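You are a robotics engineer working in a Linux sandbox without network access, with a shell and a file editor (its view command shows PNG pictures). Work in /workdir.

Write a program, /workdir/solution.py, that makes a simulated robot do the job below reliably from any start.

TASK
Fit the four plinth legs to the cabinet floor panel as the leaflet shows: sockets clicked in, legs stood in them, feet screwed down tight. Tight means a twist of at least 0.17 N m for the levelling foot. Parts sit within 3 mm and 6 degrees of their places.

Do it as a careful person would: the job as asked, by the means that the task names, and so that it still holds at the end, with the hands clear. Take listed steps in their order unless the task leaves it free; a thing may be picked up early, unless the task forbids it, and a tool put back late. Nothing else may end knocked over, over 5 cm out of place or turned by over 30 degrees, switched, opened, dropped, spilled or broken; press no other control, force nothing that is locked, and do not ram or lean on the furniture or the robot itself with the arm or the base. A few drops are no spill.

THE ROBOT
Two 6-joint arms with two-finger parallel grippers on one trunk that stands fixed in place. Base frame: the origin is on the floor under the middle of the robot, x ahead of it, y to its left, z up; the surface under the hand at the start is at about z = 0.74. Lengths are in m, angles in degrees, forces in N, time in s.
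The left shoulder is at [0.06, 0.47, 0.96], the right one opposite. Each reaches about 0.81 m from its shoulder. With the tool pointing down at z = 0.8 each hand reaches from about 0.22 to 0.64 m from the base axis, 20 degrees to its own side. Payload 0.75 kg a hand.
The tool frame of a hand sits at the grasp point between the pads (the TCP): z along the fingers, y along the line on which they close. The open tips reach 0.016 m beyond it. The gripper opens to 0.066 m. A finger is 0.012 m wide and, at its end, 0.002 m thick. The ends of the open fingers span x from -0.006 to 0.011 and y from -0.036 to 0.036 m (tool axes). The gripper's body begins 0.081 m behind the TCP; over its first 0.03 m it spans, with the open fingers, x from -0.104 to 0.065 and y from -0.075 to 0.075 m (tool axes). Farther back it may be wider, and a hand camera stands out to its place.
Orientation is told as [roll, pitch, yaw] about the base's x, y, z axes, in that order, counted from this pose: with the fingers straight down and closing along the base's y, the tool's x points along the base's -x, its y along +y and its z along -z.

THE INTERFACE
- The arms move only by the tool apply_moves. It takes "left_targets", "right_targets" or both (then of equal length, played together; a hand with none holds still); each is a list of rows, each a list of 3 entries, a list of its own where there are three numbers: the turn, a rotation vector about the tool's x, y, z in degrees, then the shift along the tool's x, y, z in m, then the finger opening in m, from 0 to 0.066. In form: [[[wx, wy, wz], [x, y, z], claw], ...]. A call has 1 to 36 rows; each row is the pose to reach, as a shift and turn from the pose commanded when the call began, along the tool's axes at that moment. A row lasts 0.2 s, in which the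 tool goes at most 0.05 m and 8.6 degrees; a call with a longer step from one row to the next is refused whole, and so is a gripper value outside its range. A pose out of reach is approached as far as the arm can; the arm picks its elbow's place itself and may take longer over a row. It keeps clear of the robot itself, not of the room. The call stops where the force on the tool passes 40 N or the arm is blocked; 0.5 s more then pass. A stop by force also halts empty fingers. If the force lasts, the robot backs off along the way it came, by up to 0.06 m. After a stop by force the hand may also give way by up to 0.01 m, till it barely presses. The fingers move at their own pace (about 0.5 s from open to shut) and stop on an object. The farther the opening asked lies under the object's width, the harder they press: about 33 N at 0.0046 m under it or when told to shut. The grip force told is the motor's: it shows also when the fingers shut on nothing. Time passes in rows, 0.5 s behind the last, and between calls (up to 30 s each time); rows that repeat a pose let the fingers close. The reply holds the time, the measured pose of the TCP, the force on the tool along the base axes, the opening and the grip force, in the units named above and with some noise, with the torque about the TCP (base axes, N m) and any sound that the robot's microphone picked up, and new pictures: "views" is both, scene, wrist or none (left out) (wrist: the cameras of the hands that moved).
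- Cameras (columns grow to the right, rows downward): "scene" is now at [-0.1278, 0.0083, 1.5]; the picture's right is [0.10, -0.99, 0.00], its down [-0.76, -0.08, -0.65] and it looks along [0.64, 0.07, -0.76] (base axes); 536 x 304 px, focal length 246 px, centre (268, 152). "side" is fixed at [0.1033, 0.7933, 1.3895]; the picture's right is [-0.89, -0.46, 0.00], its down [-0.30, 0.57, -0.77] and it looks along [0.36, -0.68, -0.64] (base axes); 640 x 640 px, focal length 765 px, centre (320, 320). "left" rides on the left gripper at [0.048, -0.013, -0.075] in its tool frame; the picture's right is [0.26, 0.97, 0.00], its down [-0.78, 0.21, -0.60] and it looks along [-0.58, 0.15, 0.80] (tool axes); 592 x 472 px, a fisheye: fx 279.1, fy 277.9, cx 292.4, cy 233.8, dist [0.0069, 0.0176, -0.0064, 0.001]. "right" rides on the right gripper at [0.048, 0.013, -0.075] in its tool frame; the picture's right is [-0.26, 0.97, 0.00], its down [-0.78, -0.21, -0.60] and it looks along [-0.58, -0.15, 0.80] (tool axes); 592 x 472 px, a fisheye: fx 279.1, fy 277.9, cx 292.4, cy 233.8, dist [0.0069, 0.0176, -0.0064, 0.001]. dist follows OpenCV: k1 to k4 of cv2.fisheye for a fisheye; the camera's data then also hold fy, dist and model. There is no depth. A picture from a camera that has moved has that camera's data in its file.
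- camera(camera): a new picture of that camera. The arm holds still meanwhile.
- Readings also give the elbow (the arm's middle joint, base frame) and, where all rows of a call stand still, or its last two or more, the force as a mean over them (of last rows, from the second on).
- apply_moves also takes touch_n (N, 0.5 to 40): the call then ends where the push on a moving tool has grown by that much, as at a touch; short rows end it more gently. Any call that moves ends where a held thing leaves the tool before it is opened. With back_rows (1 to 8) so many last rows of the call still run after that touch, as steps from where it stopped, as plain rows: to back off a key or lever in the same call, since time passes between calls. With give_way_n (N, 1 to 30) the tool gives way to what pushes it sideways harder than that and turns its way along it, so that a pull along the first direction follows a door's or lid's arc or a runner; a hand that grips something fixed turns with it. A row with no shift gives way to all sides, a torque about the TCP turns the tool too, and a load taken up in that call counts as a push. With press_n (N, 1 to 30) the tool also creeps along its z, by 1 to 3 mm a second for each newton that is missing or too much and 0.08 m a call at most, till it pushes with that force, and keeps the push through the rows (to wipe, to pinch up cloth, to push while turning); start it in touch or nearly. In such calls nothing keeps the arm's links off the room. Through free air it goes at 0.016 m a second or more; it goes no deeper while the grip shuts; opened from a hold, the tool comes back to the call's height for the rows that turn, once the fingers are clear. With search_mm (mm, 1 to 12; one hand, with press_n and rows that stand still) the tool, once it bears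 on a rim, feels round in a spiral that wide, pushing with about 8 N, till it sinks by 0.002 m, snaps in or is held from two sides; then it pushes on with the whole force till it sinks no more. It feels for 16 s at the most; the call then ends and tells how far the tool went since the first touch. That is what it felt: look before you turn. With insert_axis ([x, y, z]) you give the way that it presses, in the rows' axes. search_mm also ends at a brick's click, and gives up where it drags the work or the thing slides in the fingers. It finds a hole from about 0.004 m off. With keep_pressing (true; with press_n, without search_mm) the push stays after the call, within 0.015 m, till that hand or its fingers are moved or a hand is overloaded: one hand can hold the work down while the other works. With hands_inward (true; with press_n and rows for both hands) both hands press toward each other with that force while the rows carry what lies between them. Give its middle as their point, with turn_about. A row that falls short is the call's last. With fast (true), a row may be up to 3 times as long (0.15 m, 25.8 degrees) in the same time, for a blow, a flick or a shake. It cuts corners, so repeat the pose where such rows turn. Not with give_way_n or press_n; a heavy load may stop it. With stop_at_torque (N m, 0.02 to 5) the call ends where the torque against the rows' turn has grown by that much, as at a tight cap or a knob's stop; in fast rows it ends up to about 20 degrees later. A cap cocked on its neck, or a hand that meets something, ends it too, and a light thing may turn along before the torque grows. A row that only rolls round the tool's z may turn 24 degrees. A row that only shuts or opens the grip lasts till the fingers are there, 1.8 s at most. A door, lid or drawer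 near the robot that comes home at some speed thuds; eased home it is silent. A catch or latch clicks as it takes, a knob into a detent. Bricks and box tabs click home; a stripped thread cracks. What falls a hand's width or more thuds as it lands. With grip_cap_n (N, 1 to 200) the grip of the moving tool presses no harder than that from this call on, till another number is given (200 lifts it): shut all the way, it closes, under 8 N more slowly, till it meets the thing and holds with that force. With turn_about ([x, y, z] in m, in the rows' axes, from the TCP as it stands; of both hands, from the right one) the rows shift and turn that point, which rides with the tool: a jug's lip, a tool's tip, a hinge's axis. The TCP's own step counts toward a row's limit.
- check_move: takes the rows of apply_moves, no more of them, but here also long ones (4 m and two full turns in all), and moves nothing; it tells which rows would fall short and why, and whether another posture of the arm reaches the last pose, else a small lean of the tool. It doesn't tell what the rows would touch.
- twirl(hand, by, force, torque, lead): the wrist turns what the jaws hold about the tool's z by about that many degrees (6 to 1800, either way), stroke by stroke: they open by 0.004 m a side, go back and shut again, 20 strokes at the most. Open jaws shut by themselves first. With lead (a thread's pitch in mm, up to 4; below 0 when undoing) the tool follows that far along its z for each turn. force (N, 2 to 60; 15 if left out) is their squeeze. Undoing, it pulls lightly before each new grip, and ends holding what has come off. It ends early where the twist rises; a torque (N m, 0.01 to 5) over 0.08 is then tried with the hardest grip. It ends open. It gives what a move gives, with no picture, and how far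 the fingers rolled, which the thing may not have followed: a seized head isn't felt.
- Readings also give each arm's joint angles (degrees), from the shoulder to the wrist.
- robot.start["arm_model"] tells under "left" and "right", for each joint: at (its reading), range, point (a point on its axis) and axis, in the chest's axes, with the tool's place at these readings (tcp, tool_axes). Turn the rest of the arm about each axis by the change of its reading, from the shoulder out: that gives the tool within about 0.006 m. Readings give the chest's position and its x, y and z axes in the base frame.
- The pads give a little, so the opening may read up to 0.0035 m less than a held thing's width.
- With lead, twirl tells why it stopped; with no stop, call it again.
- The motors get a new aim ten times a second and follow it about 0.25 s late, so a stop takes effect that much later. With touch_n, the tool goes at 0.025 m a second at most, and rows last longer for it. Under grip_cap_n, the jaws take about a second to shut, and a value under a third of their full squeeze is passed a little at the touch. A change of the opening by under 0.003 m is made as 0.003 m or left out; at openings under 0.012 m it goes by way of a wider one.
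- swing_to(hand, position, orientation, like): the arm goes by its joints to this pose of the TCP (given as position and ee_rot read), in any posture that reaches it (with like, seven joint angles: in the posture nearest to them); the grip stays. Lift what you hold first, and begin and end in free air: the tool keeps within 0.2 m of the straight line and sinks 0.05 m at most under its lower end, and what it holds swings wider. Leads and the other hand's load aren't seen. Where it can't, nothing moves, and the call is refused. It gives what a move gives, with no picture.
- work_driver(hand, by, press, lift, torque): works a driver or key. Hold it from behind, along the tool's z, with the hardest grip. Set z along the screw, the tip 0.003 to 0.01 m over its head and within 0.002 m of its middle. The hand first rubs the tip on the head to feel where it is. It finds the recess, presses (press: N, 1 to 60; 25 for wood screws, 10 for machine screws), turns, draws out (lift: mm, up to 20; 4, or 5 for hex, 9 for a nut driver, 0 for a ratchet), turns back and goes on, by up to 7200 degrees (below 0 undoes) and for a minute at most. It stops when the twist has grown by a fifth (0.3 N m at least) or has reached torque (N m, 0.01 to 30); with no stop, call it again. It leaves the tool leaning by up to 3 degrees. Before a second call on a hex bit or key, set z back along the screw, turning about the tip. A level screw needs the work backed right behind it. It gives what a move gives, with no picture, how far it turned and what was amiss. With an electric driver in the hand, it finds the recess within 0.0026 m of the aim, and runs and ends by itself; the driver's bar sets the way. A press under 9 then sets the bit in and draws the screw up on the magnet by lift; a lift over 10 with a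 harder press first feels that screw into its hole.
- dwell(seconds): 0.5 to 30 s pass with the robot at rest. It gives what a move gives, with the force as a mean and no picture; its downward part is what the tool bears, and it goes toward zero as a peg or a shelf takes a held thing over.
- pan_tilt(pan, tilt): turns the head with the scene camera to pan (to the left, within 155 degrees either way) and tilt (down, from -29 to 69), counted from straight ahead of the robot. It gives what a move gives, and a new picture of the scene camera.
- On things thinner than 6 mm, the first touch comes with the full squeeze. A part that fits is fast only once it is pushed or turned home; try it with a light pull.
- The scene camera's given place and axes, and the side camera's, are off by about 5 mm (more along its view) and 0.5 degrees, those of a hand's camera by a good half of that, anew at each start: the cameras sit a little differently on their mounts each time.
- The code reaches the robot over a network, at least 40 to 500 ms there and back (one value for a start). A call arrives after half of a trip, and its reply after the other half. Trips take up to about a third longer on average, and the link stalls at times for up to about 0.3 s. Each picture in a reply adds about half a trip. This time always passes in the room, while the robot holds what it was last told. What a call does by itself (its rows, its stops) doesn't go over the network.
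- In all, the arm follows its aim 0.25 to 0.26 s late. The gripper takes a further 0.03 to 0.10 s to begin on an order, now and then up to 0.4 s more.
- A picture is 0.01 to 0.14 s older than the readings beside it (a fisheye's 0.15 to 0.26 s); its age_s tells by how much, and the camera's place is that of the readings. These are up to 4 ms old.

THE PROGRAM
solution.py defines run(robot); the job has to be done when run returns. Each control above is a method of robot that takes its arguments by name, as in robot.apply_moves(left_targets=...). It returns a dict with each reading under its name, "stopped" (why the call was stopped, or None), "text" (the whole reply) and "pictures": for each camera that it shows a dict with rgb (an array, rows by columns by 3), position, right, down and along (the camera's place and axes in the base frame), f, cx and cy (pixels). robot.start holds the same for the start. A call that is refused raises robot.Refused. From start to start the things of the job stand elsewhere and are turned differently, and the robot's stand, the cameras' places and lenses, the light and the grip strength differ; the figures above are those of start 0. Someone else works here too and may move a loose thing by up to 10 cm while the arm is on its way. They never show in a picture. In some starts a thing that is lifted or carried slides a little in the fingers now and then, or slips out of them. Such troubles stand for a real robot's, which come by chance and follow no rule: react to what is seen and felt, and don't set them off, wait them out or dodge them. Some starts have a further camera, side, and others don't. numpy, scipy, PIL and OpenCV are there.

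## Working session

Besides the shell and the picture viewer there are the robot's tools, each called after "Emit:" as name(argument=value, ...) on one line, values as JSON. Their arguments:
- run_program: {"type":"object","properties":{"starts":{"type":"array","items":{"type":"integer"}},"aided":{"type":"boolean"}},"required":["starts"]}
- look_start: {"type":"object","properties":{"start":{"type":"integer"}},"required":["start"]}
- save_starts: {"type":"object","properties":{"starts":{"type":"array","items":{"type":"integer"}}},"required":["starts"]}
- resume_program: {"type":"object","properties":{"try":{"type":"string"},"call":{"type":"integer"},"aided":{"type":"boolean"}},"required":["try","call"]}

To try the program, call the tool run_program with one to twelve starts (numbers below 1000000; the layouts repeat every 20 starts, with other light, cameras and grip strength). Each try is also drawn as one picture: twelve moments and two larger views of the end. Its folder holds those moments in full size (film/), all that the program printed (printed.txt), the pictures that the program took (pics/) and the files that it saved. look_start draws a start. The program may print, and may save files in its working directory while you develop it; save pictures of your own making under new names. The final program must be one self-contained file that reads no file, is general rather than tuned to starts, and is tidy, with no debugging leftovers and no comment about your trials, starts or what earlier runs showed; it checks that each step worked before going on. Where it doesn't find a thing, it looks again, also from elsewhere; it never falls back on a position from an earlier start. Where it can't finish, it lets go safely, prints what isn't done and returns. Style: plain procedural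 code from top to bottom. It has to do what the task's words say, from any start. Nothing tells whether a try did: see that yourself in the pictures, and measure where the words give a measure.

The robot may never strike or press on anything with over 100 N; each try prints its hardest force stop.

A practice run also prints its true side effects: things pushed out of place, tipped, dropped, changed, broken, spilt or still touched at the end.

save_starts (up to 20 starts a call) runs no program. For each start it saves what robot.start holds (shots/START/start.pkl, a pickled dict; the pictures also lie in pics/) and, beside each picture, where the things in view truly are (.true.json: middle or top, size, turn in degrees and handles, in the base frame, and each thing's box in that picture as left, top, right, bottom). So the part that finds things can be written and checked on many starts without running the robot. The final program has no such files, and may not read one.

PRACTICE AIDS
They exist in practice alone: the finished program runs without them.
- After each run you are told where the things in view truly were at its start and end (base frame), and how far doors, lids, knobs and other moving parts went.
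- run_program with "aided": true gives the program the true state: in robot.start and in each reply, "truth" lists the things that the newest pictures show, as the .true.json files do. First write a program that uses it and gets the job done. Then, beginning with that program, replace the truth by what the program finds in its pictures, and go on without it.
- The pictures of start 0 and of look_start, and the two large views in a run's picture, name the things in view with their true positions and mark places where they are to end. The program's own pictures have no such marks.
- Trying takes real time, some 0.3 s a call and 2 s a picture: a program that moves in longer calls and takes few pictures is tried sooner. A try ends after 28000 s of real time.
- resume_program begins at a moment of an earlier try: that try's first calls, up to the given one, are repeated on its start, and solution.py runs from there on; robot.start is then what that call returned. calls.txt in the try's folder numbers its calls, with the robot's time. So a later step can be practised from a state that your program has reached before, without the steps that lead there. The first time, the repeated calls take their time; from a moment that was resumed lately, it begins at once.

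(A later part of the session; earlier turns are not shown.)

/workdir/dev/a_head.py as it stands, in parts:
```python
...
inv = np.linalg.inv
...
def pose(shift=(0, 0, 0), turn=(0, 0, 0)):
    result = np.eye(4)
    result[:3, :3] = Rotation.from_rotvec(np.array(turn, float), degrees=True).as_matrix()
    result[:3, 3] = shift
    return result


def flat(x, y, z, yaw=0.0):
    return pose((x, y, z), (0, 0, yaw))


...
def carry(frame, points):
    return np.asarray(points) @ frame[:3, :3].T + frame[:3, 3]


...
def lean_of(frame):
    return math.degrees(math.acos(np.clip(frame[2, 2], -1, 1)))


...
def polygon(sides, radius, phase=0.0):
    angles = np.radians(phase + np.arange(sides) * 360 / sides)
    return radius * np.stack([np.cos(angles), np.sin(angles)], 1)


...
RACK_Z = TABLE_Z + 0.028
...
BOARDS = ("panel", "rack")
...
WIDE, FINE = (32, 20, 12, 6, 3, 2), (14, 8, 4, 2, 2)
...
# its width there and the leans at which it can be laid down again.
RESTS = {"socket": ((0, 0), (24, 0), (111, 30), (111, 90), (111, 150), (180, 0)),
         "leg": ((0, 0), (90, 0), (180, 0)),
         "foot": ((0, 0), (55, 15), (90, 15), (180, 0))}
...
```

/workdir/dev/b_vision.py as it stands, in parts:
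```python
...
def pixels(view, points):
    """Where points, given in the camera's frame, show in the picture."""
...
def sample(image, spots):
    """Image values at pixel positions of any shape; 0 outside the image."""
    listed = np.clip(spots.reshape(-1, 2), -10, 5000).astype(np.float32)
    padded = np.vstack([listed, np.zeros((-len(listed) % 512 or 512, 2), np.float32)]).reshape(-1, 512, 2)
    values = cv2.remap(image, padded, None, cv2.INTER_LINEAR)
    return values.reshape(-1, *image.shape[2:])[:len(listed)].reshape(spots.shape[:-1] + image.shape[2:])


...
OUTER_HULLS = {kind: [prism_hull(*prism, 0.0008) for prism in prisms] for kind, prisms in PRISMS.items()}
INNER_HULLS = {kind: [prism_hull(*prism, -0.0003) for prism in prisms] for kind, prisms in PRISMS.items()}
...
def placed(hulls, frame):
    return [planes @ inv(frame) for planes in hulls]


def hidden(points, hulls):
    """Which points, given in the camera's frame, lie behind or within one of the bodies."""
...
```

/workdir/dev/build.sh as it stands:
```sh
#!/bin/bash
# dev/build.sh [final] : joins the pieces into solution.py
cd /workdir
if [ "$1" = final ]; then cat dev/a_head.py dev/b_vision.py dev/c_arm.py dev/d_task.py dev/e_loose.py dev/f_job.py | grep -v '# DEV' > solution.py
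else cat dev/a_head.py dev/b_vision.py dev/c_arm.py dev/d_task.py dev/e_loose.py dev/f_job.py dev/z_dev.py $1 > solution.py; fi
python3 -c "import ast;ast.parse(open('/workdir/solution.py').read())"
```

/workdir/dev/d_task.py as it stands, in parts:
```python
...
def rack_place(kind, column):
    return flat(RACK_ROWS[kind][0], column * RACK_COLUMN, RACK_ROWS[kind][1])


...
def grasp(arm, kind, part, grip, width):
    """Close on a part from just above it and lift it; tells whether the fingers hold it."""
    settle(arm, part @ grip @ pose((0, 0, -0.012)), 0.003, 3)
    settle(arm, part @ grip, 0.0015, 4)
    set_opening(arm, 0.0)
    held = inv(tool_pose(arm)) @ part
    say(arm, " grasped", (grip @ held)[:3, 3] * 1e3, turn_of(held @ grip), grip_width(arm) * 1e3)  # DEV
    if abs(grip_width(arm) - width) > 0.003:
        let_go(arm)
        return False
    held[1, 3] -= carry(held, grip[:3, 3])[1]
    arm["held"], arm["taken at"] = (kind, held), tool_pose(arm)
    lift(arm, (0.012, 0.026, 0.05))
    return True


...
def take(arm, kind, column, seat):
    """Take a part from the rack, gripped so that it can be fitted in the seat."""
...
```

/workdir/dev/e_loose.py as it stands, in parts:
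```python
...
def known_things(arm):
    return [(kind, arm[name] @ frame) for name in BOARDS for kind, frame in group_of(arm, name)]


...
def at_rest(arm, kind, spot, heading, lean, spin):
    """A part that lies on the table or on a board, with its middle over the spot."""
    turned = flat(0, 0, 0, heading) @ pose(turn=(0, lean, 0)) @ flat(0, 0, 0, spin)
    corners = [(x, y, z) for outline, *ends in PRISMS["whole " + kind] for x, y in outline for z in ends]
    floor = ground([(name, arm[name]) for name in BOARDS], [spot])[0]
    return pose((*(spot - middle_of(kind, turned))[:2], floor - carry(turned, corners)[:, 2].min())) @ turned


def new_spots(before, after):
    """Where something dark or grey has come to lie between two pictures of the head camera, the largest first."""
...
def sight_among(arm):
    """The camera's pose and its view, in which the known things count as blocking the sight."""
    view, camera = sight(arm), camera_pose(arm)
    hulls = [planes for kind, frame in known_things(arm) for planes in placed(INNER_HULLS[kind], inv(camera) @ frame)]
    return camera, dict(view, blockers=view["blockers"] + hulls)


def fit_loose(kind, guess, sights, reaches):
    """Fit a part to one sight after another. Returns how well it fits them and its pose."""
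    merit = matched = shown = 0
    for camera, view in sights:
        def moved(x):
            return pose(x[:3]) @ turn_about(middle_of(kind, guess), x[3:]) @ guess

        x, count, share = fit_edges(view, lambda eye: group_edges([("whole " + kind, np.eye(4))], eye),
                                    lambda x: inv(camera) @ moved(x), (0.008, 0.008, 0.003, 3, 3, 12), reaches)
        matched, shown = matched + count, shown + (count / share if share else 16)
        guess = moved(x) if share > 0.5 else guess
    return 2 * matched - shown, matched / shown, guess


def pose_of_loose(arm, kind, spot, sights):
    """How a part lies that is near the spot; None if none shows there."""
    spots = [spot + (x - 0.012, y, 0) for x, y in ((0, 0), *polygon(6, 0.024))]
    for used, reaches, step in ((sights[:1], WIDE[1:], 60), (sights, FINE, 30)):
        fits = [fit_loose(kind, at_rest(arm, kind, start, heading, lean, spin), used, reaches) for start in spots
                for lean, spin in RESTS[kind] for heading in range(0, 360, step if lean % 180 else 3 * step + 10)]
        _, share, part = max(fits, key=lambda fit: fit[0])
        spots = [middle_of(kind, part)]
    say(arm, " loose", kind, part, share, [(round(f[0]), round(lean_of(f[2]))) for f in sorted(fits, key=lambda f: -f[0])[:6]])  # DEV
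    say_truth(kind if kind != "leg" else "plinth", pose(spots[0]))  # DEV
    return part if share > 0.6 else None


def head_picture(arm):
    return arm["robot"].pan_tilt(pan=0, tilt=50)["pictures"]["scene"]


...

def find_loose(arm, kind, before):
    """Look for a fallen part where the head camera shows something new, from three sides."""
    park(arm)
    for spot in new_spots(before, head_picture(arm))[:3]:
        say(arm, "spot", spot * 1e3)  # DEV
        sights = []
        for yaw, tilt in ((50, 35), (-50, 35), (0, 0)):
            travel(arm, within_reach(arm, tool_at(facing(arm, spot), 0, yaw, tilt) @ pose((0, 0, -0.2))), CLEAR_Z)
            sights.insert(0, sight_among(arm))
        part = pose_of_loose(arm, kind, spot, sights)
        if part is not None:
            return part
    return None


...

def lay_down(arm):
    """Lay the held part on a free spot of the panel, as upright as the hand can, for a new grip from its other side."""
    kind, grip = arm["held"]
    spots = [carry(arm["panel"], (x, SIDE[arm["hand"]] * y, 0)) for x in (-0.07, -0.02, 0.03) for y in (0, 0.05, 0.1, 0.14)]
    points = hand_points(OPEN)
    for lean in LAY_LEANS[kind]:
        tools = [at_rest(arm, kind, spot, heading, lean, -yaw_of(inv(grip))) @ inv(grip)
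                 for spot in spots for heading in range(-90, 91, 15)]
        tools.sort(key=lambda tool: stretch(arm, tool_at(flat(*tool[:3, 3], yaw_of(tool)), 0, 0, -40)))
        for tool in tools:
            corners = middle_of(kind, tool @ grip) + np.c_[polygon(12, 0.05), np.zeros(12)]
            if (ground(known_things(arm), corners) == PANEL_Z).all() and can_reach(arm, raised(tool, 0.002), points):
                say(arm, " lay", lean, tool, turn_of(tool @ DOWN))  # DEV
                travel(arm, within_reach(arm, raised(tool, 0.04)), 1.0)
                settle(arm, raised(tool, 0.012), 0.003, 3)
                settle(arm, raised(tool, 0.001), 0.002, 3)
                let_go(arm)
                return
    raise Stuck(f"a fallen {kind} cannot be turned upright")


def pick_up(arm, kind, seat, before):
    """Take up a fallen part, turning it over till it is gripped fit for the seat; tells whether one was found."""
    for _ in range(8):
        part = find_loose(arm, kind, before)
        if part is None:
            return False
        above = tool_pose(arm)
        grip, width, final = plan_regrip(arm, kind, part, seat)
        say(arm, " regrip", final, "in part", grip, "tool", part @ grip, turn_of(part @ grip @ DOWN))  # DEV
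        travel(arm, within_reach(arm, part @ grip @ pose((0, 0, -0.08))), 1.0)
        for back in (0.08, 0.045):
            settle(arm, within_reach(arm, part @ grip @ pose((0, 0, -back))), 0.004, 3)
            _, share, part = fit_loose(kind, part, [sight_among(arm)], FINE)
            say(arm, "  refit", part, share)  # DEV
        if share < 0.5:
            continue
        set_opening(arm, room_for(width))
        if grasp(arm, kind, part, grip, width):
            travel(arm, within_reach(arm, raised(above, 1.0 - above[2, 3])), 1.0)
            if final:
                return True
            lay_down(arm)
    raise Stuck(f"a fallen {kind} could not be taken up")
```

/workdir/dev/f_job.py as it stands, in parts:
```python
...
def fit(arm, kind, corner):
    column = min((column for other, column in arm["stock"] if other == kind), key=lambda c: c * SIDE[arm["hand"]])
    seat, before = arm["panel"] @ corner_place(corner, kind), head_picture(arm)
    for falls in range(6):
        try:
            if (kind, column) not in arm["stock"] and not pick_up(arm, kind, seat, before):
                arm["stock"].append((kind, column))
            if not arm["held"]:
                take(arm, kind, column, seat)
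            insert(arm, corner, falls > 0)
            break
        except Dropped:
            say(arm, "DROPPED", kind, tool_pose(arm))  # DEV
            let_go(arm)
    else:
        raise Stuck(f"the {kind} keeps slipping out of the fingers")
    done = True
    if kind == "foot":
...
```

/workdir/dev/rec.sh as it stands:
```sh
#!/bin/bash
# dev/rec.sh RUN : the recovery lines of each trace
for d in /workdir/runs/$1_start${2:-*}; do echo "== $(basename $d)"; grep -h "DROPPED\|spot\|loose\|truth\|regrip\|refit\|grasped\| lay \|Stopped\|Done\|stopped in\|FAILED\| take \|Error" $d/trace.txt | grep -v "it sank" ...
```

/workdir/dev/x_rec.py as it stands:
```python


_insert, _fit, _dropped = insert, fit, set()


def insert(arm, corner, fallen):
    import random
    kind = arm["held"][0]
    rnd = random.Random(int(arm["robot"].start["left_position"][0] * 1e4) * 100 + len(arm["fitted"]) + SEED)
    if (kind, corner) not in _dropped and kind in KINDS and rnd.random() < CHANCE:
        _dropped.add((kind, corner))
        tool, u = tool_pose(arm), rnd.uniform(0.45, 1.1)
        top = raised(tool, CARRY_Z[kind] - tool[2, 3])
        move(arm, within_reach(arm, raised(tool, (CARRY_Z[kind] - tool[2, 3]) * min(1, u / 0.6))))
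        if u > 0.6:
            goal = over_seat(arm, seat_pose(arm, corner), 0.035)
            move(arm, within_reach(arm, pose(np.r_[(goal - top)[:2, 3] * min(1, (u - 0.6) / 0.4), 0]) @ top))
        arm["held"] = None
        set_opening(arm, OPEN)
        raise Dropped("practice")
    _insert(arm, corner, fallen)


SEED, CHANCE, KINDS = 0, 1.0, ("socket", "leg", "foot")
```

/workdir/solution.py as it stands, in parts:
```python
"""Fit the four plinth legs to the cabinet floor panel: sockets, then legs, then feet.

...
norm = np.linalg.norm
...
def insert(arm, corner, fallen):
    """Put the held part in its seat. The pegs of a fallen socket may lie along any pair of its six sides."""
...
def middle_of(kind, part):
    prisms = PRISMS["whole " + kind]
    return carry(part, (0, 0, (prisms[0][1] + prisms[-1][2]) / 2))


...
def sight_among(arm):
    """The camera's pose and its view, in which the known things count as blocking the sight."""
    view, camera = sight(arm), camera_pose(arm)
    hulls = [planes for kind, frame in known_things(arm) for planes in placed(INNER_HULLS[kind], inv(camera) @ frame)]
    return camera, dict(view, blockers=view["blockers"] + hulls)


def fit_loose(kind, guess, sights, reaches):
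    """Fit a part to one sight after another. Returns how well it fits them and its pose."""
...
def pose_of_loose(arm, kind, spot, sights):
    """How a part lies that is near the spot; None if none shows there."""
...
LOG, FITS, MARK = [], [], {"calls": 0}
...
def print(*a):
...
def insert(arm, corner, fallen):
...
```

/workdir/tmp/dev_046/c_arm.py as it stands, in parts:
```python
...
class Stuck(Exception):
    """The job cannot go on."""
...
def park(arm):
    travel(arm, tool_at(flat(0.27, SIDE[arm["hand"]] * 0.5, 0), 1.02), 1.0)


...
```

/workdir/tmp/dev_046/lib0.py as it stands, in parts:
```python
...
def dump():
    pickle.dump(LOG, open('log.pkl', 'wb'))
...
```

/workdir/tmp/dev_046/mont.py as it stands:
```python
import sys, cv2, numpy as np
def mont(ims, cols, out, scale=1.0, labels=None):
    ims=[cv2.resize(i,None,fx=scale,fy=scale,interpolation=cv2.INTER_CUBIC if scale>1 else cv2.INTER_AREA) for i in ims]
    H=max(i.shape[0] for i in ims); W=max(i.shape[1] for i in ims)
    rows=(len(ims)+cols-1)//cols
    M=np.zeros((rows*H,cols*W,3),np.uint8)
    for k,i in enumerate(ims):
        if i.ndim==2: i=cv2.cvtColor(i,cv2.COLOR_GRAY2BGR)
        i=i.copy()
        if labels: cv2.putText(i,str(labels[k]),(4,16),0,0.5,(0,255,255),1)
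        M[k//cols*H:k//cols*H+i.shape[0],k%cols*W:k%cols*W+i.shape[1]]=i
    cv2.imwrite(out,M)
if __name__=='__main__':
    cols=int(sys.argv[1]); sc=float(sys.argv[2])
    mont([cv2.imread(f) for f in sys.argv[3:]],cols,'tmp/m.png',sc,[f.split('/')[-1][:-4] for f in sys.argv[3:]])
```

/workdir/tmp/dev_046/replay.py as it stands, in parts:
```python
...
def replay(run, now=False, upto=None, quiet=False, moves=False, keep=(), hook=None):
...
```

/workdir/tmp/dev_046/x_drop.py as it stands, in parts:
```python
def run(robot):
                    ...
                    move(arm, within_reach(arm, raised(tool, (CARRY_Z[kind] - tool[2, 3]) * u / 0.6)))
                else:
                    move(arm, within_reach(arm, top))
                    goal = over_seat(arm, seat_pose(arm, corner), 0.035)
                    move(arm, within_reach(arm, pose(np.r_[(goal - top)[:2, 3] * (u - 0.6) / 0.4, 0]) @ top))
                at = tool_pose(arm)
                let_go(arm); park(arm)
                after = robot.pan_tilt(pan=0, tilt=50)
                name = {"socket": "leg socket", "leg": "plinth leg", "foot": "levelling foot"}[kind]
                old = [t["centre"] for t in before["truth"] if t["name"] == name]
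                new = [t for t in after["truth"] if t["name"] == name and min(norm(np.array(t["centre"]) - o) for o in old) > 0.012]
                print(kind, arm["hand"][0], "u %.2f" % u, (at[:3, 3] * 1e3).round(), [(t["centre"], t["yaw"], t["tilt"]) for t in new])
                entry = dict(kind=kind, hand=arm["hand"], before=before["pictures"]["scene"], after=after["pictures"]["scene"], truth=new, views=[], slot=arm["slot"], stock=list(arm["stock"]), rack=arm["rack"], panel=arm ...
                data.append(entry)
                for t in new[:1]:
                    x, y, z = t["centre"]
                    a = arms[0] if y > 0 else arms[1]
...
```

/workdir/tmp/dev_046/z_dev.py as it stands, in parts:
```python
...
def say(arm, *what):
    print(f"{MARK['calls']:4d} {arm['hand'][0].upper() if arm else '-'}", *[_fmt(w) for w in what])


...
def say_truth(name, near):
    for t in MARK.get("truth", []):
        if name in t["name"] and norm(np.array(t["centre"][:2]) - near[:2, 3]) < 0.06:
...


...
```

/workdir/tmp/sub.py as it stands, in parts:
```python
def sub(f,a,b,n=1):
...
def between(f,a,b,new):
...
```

```bash
cd /workdir && sed -i 's#| grep -v "it sank"#| grep -v "it sank\\|take \\|refit.* 0.9\\|refit.* 1.0" | sed "s/Not done.*//"#' dev/rec.sh; dev/rec.sh 048; cat dev/pics.py; cat dev/replay.py | head -30
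```

```text
== 048_start0
  55 L  grasped [1.0 0.3 1.3] [-0.1 -0.3 -0.0] 36.00
  61 L DROPPED socket <403.8 231.7 915.8 yaw -17.8 lean 179.2>
  69 L spot [446.6 336.1]
  82 L  loose socket <427.1 317.9 769.5 yaw 162.1 lean 172.7> 0.94 [(140, 173), (139, 173), (136, 173), (106, 173), (44, 104), (40, 32)]
  82 -    truth leg socket [0.433, 0.323, 0.762] 73.00 173 [0.739, 0.785]
  83 L  regrip False in part <0.0 5.5 1.0 yaw -90.0 lean 30.0> tool <425.4 312.9 767.8 yaw -108.0 lean 142.7> [35.4 24.7 -103.5]
  88 L   refit <426.2 318.6 771.1 yaw 162.7 lean 173.1> 0.71
  91 L   refit <426.2 318.8 771.3 yaw 163.0 lean 173.1> 0.75
  95 L  grasped [-1.2 0.0 0.0] [0.2 0.1 -0.2] 54.00
 102 L  lay 111 <427.8 175.1 790.7 yaw 90.1 lean 140.9> [30.7 -30.5 86.3]
 115 L spot [468.4 206.2]
 128 L  loose socket <428.3 172.7 784.1 yaw -2.2 lean 111.7> 0.50 [(2, 112), (-11, 112), (-12, 2), (-24, 19), (-27, 112), (-29, 180)]
 128 -    truth leg socket [0.435, 0.185, 0.782] -91.00 112 [0.749, 0.816]
 134 L  part socket <-1.7 -1.8 0.0 yaw -5.3> 0 0.00 FAILED
 141 L  part socket <-2.4 -1.3 0.0 yaw -3.7> 0 0.00 FAILED
 148 L  part socket <-1.6 -1.4 0.0 yaw -5.3> 0 0.00 FAILED
 155 L  part socket <-1.3 -1.0 0.0 yaw -4.1> 0 0.00 FAILED
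Stopped: no socket could be taken from the rack. 
== 048_start3
  59 L  grasped [1.0 0.3 1.7] [0.0 -0.2 0.2] 35.60
  64 L DROPPED socket <413.1 374.3 909.1 yaw 15.0 lean 179.0>
  84 L  grasped [-0.4 -1.4 1.0] [-0.0 -0.1 0.5] 35.60
 111 -    truth leg socket [0.392, 0.205, 0.767] -94.00 0 [0.747, 0.786]
 125 R  grasped [0.1 -0.6 0.2] [0.1 -0.0 -0.3] 35.60
 131 R DROPPED socket <429.8 -303.9 912.1 yaw 4.7 lean 179.7>
 139 R spot [434.9 -331.9]
 150 R  loose socket <437.9 -332.0 773.3 yaw -174.0 lean 22.0> 0.82 [(135, 22), (133, 22), (128, 22), (127, 22), (126, 22), (121, 23)]
 150 -    truth leg socket [0.426, -0.325, 0.782] -85.00 21 [0.752, 0.812]
 150 -    truth leg socket [0.431, -0.384, 0.776] -83.00 0 [0.757, 0.796]
 151 R  regrip True in part <0.0 0.0 24.0 yaw 180.0 lean 180.0> tool <435.8 -323.3 795.5 yaw 6.0 lean 158.0> [-21.7 -4.0 6.5]
 156 R   refit <437.9 -332.0 773.3 yaw -174.0 lean 22.0> 0.43
 158 R   refit <437.9 -332.0 773.3 yaw -174.0 lean 22.0> 0.25
 161 R spot [434.4 -332.0]
 172 R  loose socket <437.5 -331.9 773.4 yaw 4.9 lean 21.3> 0.84 [(144, 21), (138, 21), (137, 21), (137, 22), (137, 22), (136, 22)]
 172 -    truth leg socket [0.426, -0.325, 0.782] -85.00 21 [0.752, 0.812]
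 172 -    truth leg socket [0.431, -0.384, 0.776] -83.00 0 [0.757, 0.796]
 173 R  regrip True in part <0.0 0.0 24.0 yaw -0.0 lean 180.0> tool <435.5 -323.4 795.7 yaw 4.9 lean 158.7> [-21.0 -4.1 5.4]
 178 R   refit <435.7 -335.5 774.1 yaw 3.0 lean 23.6> 0.66
 180 R   refit <435.6 -335.3 774.4 yaw 4.0 lean 20.9> 0.75
 185 R  grasped [0.2 0.5 0.7] [-0.1 0.0 -0.2] 35.60
 212 -    truth leg socket [0.37, -0.104, 0.767] -94.00 0 [0.747, 0.786]
 249 -    truth leg socket [0.376, 0.229, 0.767] -105.00 0 [0.747, 0.786]
 254 -    truth leg socket [0.297, -0.07, 0.767] -104.00 0 [0.747, 0.786]
 272 L  grasped [2.5 -0.5 1.4] [0.0 -0.6 0.0] 36.00
 278 L DROPPED socket <515.2 270.4 917.2 yaw 14.2 lean 178.0>
 286 L spot [486.4 314.0]
 299 L  loose socket <513.6 317.6 769.3 yaw -10.2 lean 111.6> 0.91 [(175, 112), (175, 112), (140, 112), (136, 112), (110, 112), (105, 112)]
 299 -    truth leg socket [0.499, 0.306, 0.764] 80.00 112 [0.731, 0.798]
 300 L  regrip False in part <0.0 5.1 4.9 yaw -90.0 lean 70.0> tool <514.7 323.9 772.3 yaw 80.6 lean 178.4> [-0.9 1.5 80.6]
 312 L  grasped [-0.3 0.8 1.0] [0.2 -0.0 -0.1] 53.20
 327 L  lay 55 <371.5 132.1 786.7 yaw 59.9 lean 125.0> [28.7 -49.7 55.1]
 342 L spot [352.7 109.4]
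 355 L  loose socket <368.0 116.4 772.1 yaw -49.3 lean 24.1> 0.99 [(204, 24), (204, 24), (183, 24), (166, 24), (160, 24), (155, 24)]
 355 -    truth leg socket [0.348, 0.1, 0.777] -140.00 24 [0.748, 0.806]
 356 L  regrip True in part <0.0 0.0 24.0 yaw -0.0 lean 180.0> tool <374.4 109.0 794.0 yaw -49.3 lean 155.9> [10.3 22.6 -48.6]
 373 L  grasped [-0.1 1.1 -2.4] [-0.1 0.4 -0.2] 35.60
 401 -    truth leg socket [0.535, 0.187, 0.767] -105.00 0 [0.747, 0.786]
 415 R  grasped [-0.1 -0.3 -0.5] [0.1 0.2 -0.3] 35.60
 420 R DROPPED socket <440.7 -393.6 909.6 yaw 4.7 lean 179.7>
 439 R  grasped [0.5 0.0 -0.8] [0.0 -0.3 -0.3] 35.60
 467 -    truth leg socket [0.457, -0.111, 0.767] -105.00 0 [0.747, 0.786]
 484 L  grasped [-2.0 0.6 -0.1] [-0.3 0.2 0.4] 32.80
 490 L DROPPED leg <566.5 320.0 993.2 yaw 9.8 lean 157.5>
 498 L spot [610.5 227.7]
 511 L  loose leg <521.6 215.1 775.0 yaw 30.0 lean 90.0> 0.43 [(-52, 90), (-65, 90), (-74, 90), (-102, 90), (-139, 90), (-139, 90)]
 517 L  find rack <483.2 429.8 yaw 12.7> 169 0.63 2 trim [0.1 -0.2 1.9] FAILED
 517 L  part leg <1.8 0.5 0.0 yaw -0.1> 23 0.21 FAILED
 524 L  find rack <482.7 429.4 yaw 12.8> 168 0.63 2 trim [-0.1 -0.1 2.0] FAILED
 524 L  part leg <1.3 0.7 0.0 yaw 8.7> 30 0.27 FAILED
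 532 L  find rack <482.4 429.6 yaw 12.8> 168 0.62 2 trim [-0.0 -0.1 2.2] FAILED
 532 L  part leg <0.7 1.1 0.0 yaw 10.3> 30 0.27 FAILED
 539 L  find rack <482.5 429.7 yaw 12.8> 167 0.63 2 trim [0.0 -0.1 1.9] FAILED
 539 L  part leg <2.1 -0.1 0.0 yaw 0.8> 23 0.21 FAILED
Stopped: no leg could be taken from the rack. 
== 048_start9
  54 L  grasped [0.0 0.0 -0.8] [-0.1 0.0 -0.1] 35.90
  60 L DROPPED socket <441.5 330.8 911.8 yaw 5.8 lean 179.2>
  72 L  part socket <-3.5 -4.3 0.0 yaw 21.2> 19 0.29 FAILED
  78 L  part socket <-0.5 4.6 0.0 yaw -15.7> 17 0.24 FAILED
  84 L  part socket <-2.3 0.9 0.0 yaw 4.0> 19 0.30 FAILED
  90 L  part socket <-2.5 -0.3 0.0 yaw 5.3> 18 0.29 FAILED
Stopped: no socket could be taken from the rack. 
"""python3 dev/pics.py RUN SCALE CALL... : montage of the pictures at (or just before) these calls"""
import sys,cv2,os,pickle
sys.path.insert(0,'/workdir/dev')
from mont import mont
run=sys.argv[1]
L=pickle.load(open(f'/workdir/runs/{run}/log.pkl','rb'))
numbers = sorted({int(f.split('_')[0]) for f in os.listdir(f'/workdir/runs/{run}/pics') if f.endswith('.png')})
index = dict(zip([i for i, l in enumerate(L) if l[2].get('pictures')], numbers))
calls=[max(i for i in index if i<=int(c)) for c in sys.argv[3:]]
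ims=[cv2.imread(f'/workdir/runs/{run}/pics/{index[i]:03d}_{list(L[i][2]["pictures"])[0]}.png') for i in calls]
mont(ims,1 if len(ims)==1 else 2 if len(ims)<=4 else 3,'/workdir/tmp/m.png',float(sys.argv[2]),calls)
"""python3 dev/replay.py RUN [--now] [CALL[,CALL..] ...] : replays a run's log through its (or the present) program and draws the fits at those calls."""
import sys, pickle, types, cv2, numpy as np
sys.path.insert(0, '/workdir/dev')
from mont import mont
class Done(BaseException): pass
def replay(run, now=False, upto=None, quiet=False, moves=False, keep=(), hook=None):
    L = pickle.load(open(f'/workdir/runs/{run}/log.pkl', 'rb'))
    import os
    numbers = sorted({int(f.split('_')[0]) for f in os.listdir(f'/workdir/runs/{run}/pics') if f.endswith('.png')})
    index = dict(zip([i for i, l in enumerate(L) if l[2].get('pictures')], numbers))
    def full(i):
        r = dict(L[i][2])
        if r.get('pictures'):
            r['pictures'] = {c: dict(p, rgb=cv2.imread(f'/workdir/runs/{run}/pics/{index[i]:03d}_{c}.png')[..., ::-1]) for c, p in r['pictures'].items()}
        return r
    class Robot:
        class Refused(Exception): pass
        def __init__(s): s.start = full(0); s.i = 0
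        def __getattr__(s, name):
            def call(**kw):
                s.i += 1
                if s.i >= len(L) or (upto and s.i > upto): raise Done()
                if L[s.i][0] != name or L[s.i][1].get('views') != kw.get('views'): print('DIVERGED at', s.i, name, L[s.i][0]); raise Done()
                return full(s.i)
            return call
    m = types.ModuleType('sol')
    exec(compile(open('/workdir/solution.py' if now else f'/workdir/runs/{run}/solution.py').read(), 'sol', 'exec'), m.__dict__)
    m.MARK['replay'] = True; m.MARK['moves'] = moves; m.MARK['keep'] = keep
    keeper = m.trace_fit
    m.trace_fit = lambda *a: keeper(*a) if m.MARK['calls'] in keep else None
```

```bash
cd /workdir && python3 dev/pics.py 048_start0 0.7 120 124 128 && cp tmp/m.png tmp/m1.png && python3 dev/pics.py 048_start3 0.7 502 507 511 && cp tmp/m.png tmp/m2.png && python3 dev/pics.py 048_start9 0.7 72 78 && python3 - <<'EOF'
import cv2,numpy as np
a,b,c=(cv2.imread(f'/workdir/tmp/{n}.png') for n in ('m1','m2','m'))
h,w=a.shape[0]//2,a.shape[1]//2
row=lambda m:np.hstack([m[:h,:w],m[:h,w:],m[h:,:w]])
cv2.imwrite('/workdir/tmp/m.png',np.vstack([row(a),row(b),np.hstack([c[:h],c[:h,:w]*0])]))
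EOF
```

```text
(no output)
```

View /workdir/tmp/m.png

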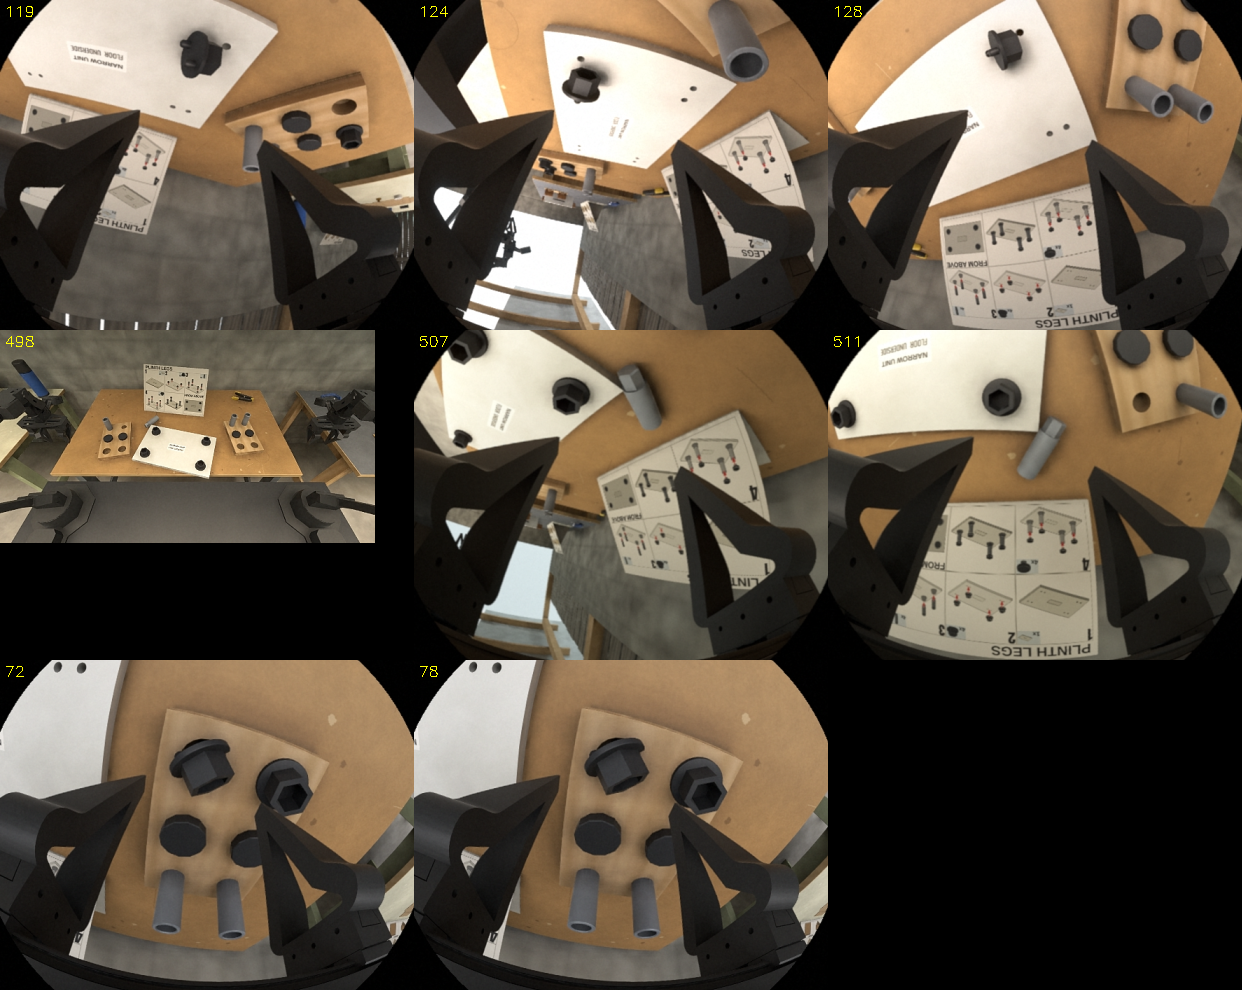

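```bash
cd /workdir && sed -n '30,40p' dev/replay.py && mkdir -p tmp/loose && cat > dev/harvest_loose.py <<'EOF'
"""python3 dev/harvest_loose.py RUN... : saves the inputs of each pose_of_loose"""
import sys, pickle, numpy as np
sys.path.insert(0,'/workdir/dev')
from replay import replay
for run in sys.argv[1:]:
    def hook(m):
        old, shots, olds = m.pose_of_loose, [], m.sight_among
        def among(arm):
            r = olds(arm); shots.append(({k: (list(v) if isinstance(v, list) else v) for k, v in arm.items() if k != 'robot'})); return r
        def new(arm, kind, spot, sights):
            name = {'leg': 'plinth leg', 'socket': 'leg socket', 'foot': 'levelling foot'}[kind]
            ts = [t for t in m.MARK.get('truth', []) if t['name'] == name]
            t = min(ts, key=lambda t: np.linalg.norm(np.array(t['centre'][:2]) - spot[:2] + (0.01, 0))) if ts else None
            pickle.dump(dict(kind=kind, spot=spot, arms=shots[-3:][::-1], truth=t), open(f'/workdir/tmp/loose/{run}_{m.MARK["calls"]}.pkl', 'wb'))
            return old(arm, kind, spot, sights)
        m.pose_of_loose, m.sight_among = new, among
    replay(run, quiet=True, hook=hook)
EOF
python3 dev/harvest_loose.py 047_start0 047_start3 047_start9 >/dev/null & python3 dev/harvest_loose.py 048_start0 048_start3 | tail -3; wait; cat > tmp/t_loose2.py <<'EOF'
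import pickle,glob,numpy as np,sys,time
sys.path.insert(0,'/workdir')
import solution as S
S.MARK['replay']=1; S._print=lambda *a:None
def load(f):
    e=pickle.load(open(f,'rb')); sights=[]
    for arm in e['arms']:
        S.play=lambda arm,*a,**k:arm['reading']
        sights.append(S.sight_among(arm))
    return e,e['arms'][0],sights
if __name__=='__main__':
  for f in sorted(g for p in (sys.argv[1:] or ['']) for g in glob.glob(f'tmp/loose/{p}*.pkl')):
    e,arm,sights=load(f); t=e['truth']; t0=time.time()
    part=S.pose_of_loose(arm,e['kind'],e['spot'],sights)
    line=[l for l in S._lines if 'loose' in l][-1]
    per=[] if part is None else [round(S.fit_loose(e['kind'],part,[s],S.WIDE)[1],2) for s in sights]
    print(f[10:-4],e['kind'],'true',t['tilt'],'err',None if part is None else ((S.middle_of(e['kind'],part)-t['centre'])*1e3).round(),line.split('lean')[-1][-110:-28],np.array(per),round(time.time()-t0))
EOF
python3 tmp/t_loose2.py
```

```text
    m.trace_fit = lambda *a: keeper(*a) if m.MARK['calls'] in keep else None
    if quiet: m.say = lambda *a: None
    if hook: hook(m)
    try: m.run(Robot())
    except Done: pass
    return m, L
def draw(m, fits, zoom=2, gamma=0.6):
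    view = fits[0][1]
    im = (255 * (view['rgb'][..., ::-1] / 255.) ** gamma).astype(np.uint8)
    im = cv2.resize(im, None, fx=zoom, fy=zoom, interpolation=cv2.INTER_CUBIC)
    for _, view, rows, targets, weight, err, frame in fits:
Stopped: no socket could be taken from the rack. Not done: near left socket, near right socket, far left socket, far right socket, far left leg, far right leg, near left leg, near right leg, far left foot, far right foot, near left foot, near right foot.
Stopped: no leg could be taken from the rack. Not done: far left leg, far right leg, near left leg, near right leg, far left foot, far right foot, near left foot, near right foot.
047_start0_131 socket true 0 err [-6. -4. -1.]  0.7> 0.96 [(189, 1), (189, 1), (188, 1), ( [0.93 0.97 1.  ] 10
047_start0_83 socket true 112 err [-6. -5. -0.]  111.2> 0.98 [(212, 111), (211, 111), (174, 111), (171, 1 [0.99 0.95 0.91] 11
047_start3_79 socket true 0 err [14. 16.  2.]  0.7> 0.95 [(168, 1), (154, 1), (154, 1), ( [0.86 0.98 0.99] 10
047_start9_162 socket true 0 err [-4.  2. -1.]  0.9> 0.95 [(150, 1), (148, 1), (136, 1), ( [0.86 1.   1.  ] 11
047_start9_80 socket true 0 err [1. 5. 0.]  0.3> 0.94 [(185, 0), (179, 0), (174, 0), ( [0.84 1.   0.99] 11
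048_start0_128 socket true 112 err None  111.7> 0.50 [(2, 112), (-11, 112), (-12, 2), (-24,  [] 10
048_start0_82 socket true 173 err [-6. -4. -1.]  172.7> 0.94 [(140, 173), (139, 173), (136, 173), (106 [0.92 1.   0.94] 11
048_start3_150 socket true 21 err [11. -4. -1.]  22.0> 0.82 [(135, 22), (133, 22), (128, 22), (127 [0.88 0.81 0.83] 11
048_start3_172 socket true 21 err [11. -4. -1.]  21.3> 0.84 [(144, 21), (138, 21), (137, 21), (137 [0.93 0.81 0.88] 11
048_start3_299 socket true 112 err [16. 19.  2.]  111.6> 0.91 [(175, 112), (175, 112), (140, 112), (136, 1 [0.87 1.   0.76] 10
048_start3_355 socket true 24 err [22. 14.  3.]  24.1> 0.99 [(204, 24), (204, 24), (183, 24), (166 [0.99 0.97 1.  ] 10
048_start3_511 leg true 90 err None  90.0> 0.43 [(-52, 90), (-65, 90), (-74, 90), (-102,  [] 3
```

```bash
cd /workdir && cat > tmp/e55.py <<'EOF'
import sys; sys.path.insert(0,'/workdir/tmp')
from sub import *
A,B,C,D,E,F='dev/a_head.py','dev/b_vision.py','dev/c_arm.py','dev/d_task.py','dev/e_loose.py','dev/f_job.py'
between(E,'def pose_of_loose','def head_picture','''def centred(spot, camera, view):
    """The spot, drawn to the middle of the dark or grey patch near it that no known thing explains."""
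    for radius in (0.07, 0.06, 0.05, 0.05):
        points = spot + [(x, y, 0) for ring in np.sqrt(np.linspace(0.01, 1, 30)) for x, y in polygon(48, ring * radius)]
        seen = carry(inv(camera), points)
        patch = (sample(view["colours"]["plastic"], pixels(view, seen)) > 0.3) & ~hidden(2 * seen, view["parts"])
        spot = points[patch].mean(0) if patch.any() else spot
    return spot


def pose_of_loose(arm, kind, spot, sights, homes=()):
    """How a part lies that is near the spot or at one of its homes; None if none shows there."""
    spot = centred(spot, *sights[0])
    for used in (sights[:1], sights):
        guesses = [at_rest(arm, kind, spot, heading, lean, spin) for lean, spin in RESTS[kind]
                   for heading in range(0, 360, 30 if lean % 180 else 100)]
        guesses += [home @ flat(0, 0, 0, spin) for home in homes for spin in (0, -20, 20)]
        fits = [fit_loose(kind, guess, used, WIDE[1:]) for guess in guesses]
        _, share, part = max(fits, key=lambda fit: fit[0])
        spot = middle_of(kind, part)
    say(arm, " loose", kind, part, share, [(round(f[0]), round(lean_of(f[2]))) for f in sorted(fits, key=lambda f: -f[0])[:6]])  # DEV
    say_truth(kind if kind != "leg" else "plinth", pose(spot))  # DEV
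    return part if share > 0.6 else None


''')
between(E,'''    hulls = [planes for kind, frame in known_things''','def fit_loose','''    things = [(kind, inv(camera) @ frame) for kind, frame in known_things(arm)]
    parts = [planes for kind, frame in things if kind not in BOARDS for planes in placed(OUTER_HULLS[kind], frame)]
    boards = [planes for kind, frame in things if kind in BOARDS for planes in placed(INNER_HULLS[kind], frame)]
    return camera, dict(view, blockers=view["blockers"] + parts + boards, parts=parts)


''')
sub(E,'(0.008, 0.008, 0.003, 3, 3, 12)','(0.008, 0.008, 0.004, 5, 5, 12)')
sub(A,'"socket": ((0, 0), (24, 0), (111, 30)','"socket": ((0, 0), (24, 0), (50, 0), (50, 90), (111, 30)')
EOF
python3 tmp/e55.py && dev/build.sh && (python3 tmp/t_loose2.py > tmp/o1.txt & python3 tmp/t_loose.py | cut -c1-90 > tmp/o2.txt; wait; cat tmp/o1.txt tmp/o2.txt)
```

```text
047_start0_131 socket true 0 err [-6. -4. -1.]  0.8> 0.96 [(193, 1), (191, 1), (189, 1), ( [0.93 0.97 1.  ] 10
047_start0_83 socket true 112 err [-7. -4.  1.]  117.1> 0.91 [(184, 117), (184, 116), (171, 111), (161, 1 [0.99 0.95 0.83] 10
047_start3_79 socket true 0 err [14. 16.  2.]  0.7> 0.98 [(174, 1), (174, 1), (171, 1), ( [0.86 0.98 0.99] 9
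047_start9_162 socket true 0 err [-4.  2. -1.]  0.9> 0.90 [(158, 1), (153, 1), (151, 1), ( [0.87 0.98 1.  ] 9
047_start9_80 socket true 0 err [1. 5. 0.]  0.4> 0.92 [(183, 0), (180, 0), (179, 0), ( [0.84 1.   0.99] 9
048_start0_128 socket true 112 err [-6. -4. -1.]  111.9> 0.99 [(212, 112), (212, 112), (210, 112), (164, 1 [0.97 1.   1.  ] 9
048_start0_82 socket true 173 err [-6. -4. -1.]  173.1> 0.95 [(142, 173), (141, 173), (140, 173), (10 [0.9  1.   0.94] 9
048_start3_150 socket true 21 err [11. -4. -1.]  22.6> 0.84 [(127, 23), (121, 23), (120, 23), (118 [0.9  0.81 0.79] 9
048_start3_172 socket true 21 err [11. -4. -0.]  22.0> 0.86 [(136, 22), (133, 22), (128, 22), (126 [0.93 0.8  0.84] 9
048_start3_299 socket true 112 err [16. 19.  2.]  111.6> 0.91 [(174, 112), (172, 112), (136, 111), (134,  [0.87 1.   0.77] 9
048_start3_355 socket true 24 err [22. 14.  3.]  24.1> 0.99 [(206, 24), (204, 24), (202, 24), (201 [0.99 0.97 1.  ] 9
048_start3_511 leg true 90 err [12. 19.  4.]  93.6> 0.88 [(349, 94), (341, 94), (170, 93), (109, [0.89 0.87 0.9 ] 2
0:1 1 [12. 14.  4.] true 111 err [-3. 12. -1.]  111.6> 1.00 [(133, 112), (132, 112), (93, 
0:2 1 [ 5. 13. 11.] true 90 err [-7. -4.  1.]  87.8> 0.95 [(236, 88), (231, 88), (111, 104
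0:3 1 [ 44.   4. -24.] true 0 err None  164.1> 0.55 [(38, 164), (-22, 3), (-23, 3), (-38, 
0:5 1 [ 36.   7. -18.] true 180 err [-7. 12.  3.]  174.2> 0.80 [(87, 174), (85, 174), (85,
12:1 1 [-1. 14.  4.] true 111 err [ 4.  3. -2.]  111.4> 0.99 [(155, 111), (153, 111), (123
12:2 1 [-14.   7.  11.] true 90 err [-6. -9.  2.]  92.8> 0.77 [(148, 93), (137, 93), (94, 
12:3 1 [  5.  -4. -17.] true 90 err [2. 3. 1.]  89.0> 0.87 [(223, 89), (223, 89), (93, 101
12:4 2 [-1.  9. 10.] true 55 err [ -2. -12.  -4.]  53.5> 0.90 [(55, 54), (48, 54), (31, 57
12:5 1 [20.  8. -9.] true 0 err [ 3.  5. 21.]  177.4> 0.98 [(145, 177), (145, 177), (145, 
14:0 1 [2. 3. 9.] true 24 err [ 3. -4. -6.]  175.7> 0.90 [(84, 176), (80, 173), (79, 5), (
14:1 1 [-6. -2.  9.] true 180 err [  9. -18.  10.]  31.6> 0.74 [(68, 32), (67, 8), (57, 21
14:4 1 [ 21.  12. -18.] true 180 err [  0.  -5. -23.]  1.3> 1.00 [(140, 1), (140, 179), (1
14:5 1 [ 9. -1. -9.] true 180 err [  8. -15. -25.]  1.2> 0.95 [(112, 1), (112, 1), (112, 1
3:0 socket no views [[0.435, 0.391]] []
3:2 1 [-12.   7.  11.] true 90 err [12. 18.  3.]  92.1> 0.85 [(192, 92), (74, 93), (-35, 1
3:3 leg no views [[0.788, -0.231]] [[0.84, -0.238, 0.757]]
3:4 1 [-18.   3.   9.] true 180 err [13. 19.  3.]  167.3> 0.79 [(86, 167), (82, 167), (79,
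5:0 1 [-3.  4.  6.] true 173 err [1. 0. 9.]  16.4> 0.90 [(93, 16), (91, 173), (90, 173), (
5:3 1 [ 7. 14. -7.] true 90 err [-1.  4. -1.]  90.3> 0.92 [(247, 90), (244, 90), (125, 101
5:4 1 [3. 0. 9.] true 0 err [ 2. -1. 22.]  170.7> 0.97 [(139, 171), (137, 170), (130, 3), 
9:2 1 [ -0.  14. -17.] true 90 err [-2.  5.  1.]  88.6> 0.73 [(133, 89), (91, 109), (60, 9
9:3 1 [-17.   7.  11.] true 90 err [-7.  0.  3.]  91.8> 0.73 [(130, 92), (107, 100), (24, 
9:4 2 [-18.   4.   9.] true 180 err [3. 3. 2.]  166.4> 0.93 [(129, 166), (129, 166), (128,
```

```bash
cd /workdir && cat > tmp/e56.py <<'EOF'
import sys; sys.path.insert(0,'/workdir/tmp')
from sub import *
A,B,C,D,E,F='dev/a_head.py','dev/b_vision.py','dev/c_arm.py','dev/d_task.py','dev/e_loose.py','dev/f_job.py'
sub(E,'(0.008, 0.008, 0.004, 5, 5, 12)','(0.008, 0.008, 0.003, 2.5, 2.5, 12)')
between(E,'def pose_of_loose','        fits = [fit_loose','''def pose_of_loose(arm, kind, spot, sights, homes=()):
    """How a part lies that shows near the spot, or at one of its homes; None if none does."""
    spot, eye = centred(spot, *sights[0]), sights[0][0][:3, 3]
    for used in (sights[:1], sights):
        guesses = [home @ flat(0, 0, 0, spin) for home in homes for spin in (0, -20, 20)]
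        for lean, spin in RESTS[kind]:
            height = middle_of(kind, at_rest(arm, kind, spot, 0, lean, spin))[2]
            in_line = eye + (spot - eye) * (height - eye[2]) / (spot[2] - eye[2])
            guesses += [at_rest(arm, kind, in_line, heading, lean, spin) for heading in range(0, 360, 30 if lean % 180 else 100)]
''')
between(E,'def find_loose','        say(arm, "spot"','''def find_loose(arm, kind, homes, before):
    """Look for a fallen part from three sides: where the head camera shows something new, then in its slot."""
    park(arm)
    for spot in new_spots(before, head_picture(arm))[:3] + [np.array((*homes[0][:2, 3], RACK_Z))]:
''')
sub(E,'''        part = pose_of_loose(arm, kind, spot, sights)
        if part is not None:
            return part
    return None
''','''        part = pose_of_loose(arm, kind, spot, sights, homes)
        if part is not None:
            return part
    raise Stuck(f"a fallen {kind} is not to be found")
''')
between(E,'def pick_up','        above = tool_pose','''def pick_up(arm, kind, column, seat, before):
    """Take up a fallen part, laying it down and gripping it anew till the grip is fit for the seat."""
    for _ in range(8):
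        part = find_loose(arm, kind, (arm["rack"] @ rack_place(kind, column), seat), before)
''')
sub(E,'''                return True
            lay_down''','''                return
            lay_down''')
between(F,'            if (kind, column) not in','            insert(arm, corner, falls','''            if falls:
                pick_up(arm, kind, column, seat, before)
            else:
                take(arm, kind, column, seat)
''')
sub('dev/harvest_loose.py','def new(arm, kind, spot, sights):','def new(arm, kind, spot, sights, homes=()):')
sub('dev/harvest_loose.py','truth=t)','truth=t, homes=homes)')
sub('dev/harvest_loose.py','return old(arm, kind, spot, sights)','return old(arm, kind, spot, sights, homes)')
sub('tmp/t_loose2.py',"e['spot'],sights)","e['spot'],sights,e.get('homes',()))")
EOF
python3 tmp/e56.py && dev/build.sh && (python3 tmp/t_loose2.py | cut -c1-70 > tmp/o1.txt & python3 tmp/t_loose.py | sed 's/ [0-9] \[[^]]*\]//' | cut -c1-52 > tmp/o2.txt; wait; cat tmp/o1.txt; paste - - < tmp/o2.txt); dev/build.sh dev/x_rec.py
```

```text
047_start0_131 socket true 0 err [-6. -4. -1.]  0.8> 0.97 [(189, 1), (
047_start0_83 socket true 112 err [-6. -5. -0.]  111.2> 0.97 [(205, 11
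047_start3_79 socket true 0 err [14. 16.  2.]  0.6> 0.95 [(170, 1), (1
047_start9_162 socket true 0 err [-4.  2. -1.]  0.9> 0.96 [(151, 1), (
047_start9_80 socket true 0 err [1. 5. 0.]  0.3> 0.95 [(182, 0), (174,
048_start0_128 socket true 112 err [-6. -4. -1.]  111.9> 1.00 [(213, 1
048_start0_82 socket true 173 err [-6. -4. -1.]  173.5> 0.93 [(140, 17
048_start3_150 socket true 21 err [11. -5.  0.]  19.8> 0.81 [(139, 20)
048_start3_172 socket true 21 err [11. -4. -1.]  22.0> 0.86 [(139, 22)
048_start3_299 socket true 112 err [16. 19.  2.]  111.5> 0.91 [(175, 1
048_start3_355 socket true 24 err [22. 14.  3.]  24.1> 0.99 [(204, 24)
048_start3_511 leg true 90 err [13. 20.  3.]  92.2> 0.86 [(334, 92), (
0:1 true 111 err [-3. 12. -1.]  111.6> 1.00 [(133, 1	0:2 true 90 err [-7. -4.  1.]  88.9> 0.93 [(227, 89)
0:3 true 0 err None  177.4> 0.54 [(24, 177), (13, 17	0:5 true 180 err [-7. 11.  3.]  177.0> 0.83 [(92, 17
12:1 true 111 err [ 4.  3. -2.]  111.4> 0.99 [(155, 	12:2 true 90 err [-6. -9.  2.]  92.8> 0.71 [(120, 93
12:3 true 90 err [2. 3. 1.]  88.9> 0.83 [(196, 89), 	12:4 true 55 err None  88.6> 0.57 [(17, 89), (12, 89
12:5 true 0 err [ 3.  5. 21.]  178.4> 0.99 [(144, 17	14:0 true 24 err [ 3. -4. -7.]  176.4> 0.91 [(86, 17
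14:1 true 180 err [  9. -18.  10.]  30.1> 0.73 [(64,	14:4 true 180 err [ 1. -5.  0.]  178.9> 1.00 [(140, 
14:5 true 180 err [  8. -16. -24.]  1.6> 0.92 [(117,	3:0 socket no views [[0.435, 0.391]] []
3:2 true 90 err [12. 18.  4.]  92.0> 0.89 [(222, 92)	3:3 leg no views [[0.788, -0.231]] [[0.84, -0.238, 0
3:4 true 180 err [11. 18.  1.]  177.5> 0.76 [(74, 17	5:0 true 173 err [ 1. -1. -1.]  175.8> 0.93 [(90, 17
5:3 true 90 err [-1.  4. -1.]  90.4> 0.92 [(246, 90)	5:4 true 0 err [ 0.  1. -1.]  0.7> 0.97 [(132, 1), (
9:2 true 90 err [-2.  5.  1.]  88.6> 0.88 [(233, 89)	9:3 true 90 err [-7.  0.  3.]  91.6> 0.75 [(151, 92)
9:4 true 180 err None  55.0> 0.44 [(-17, 55), (-22, 	
```

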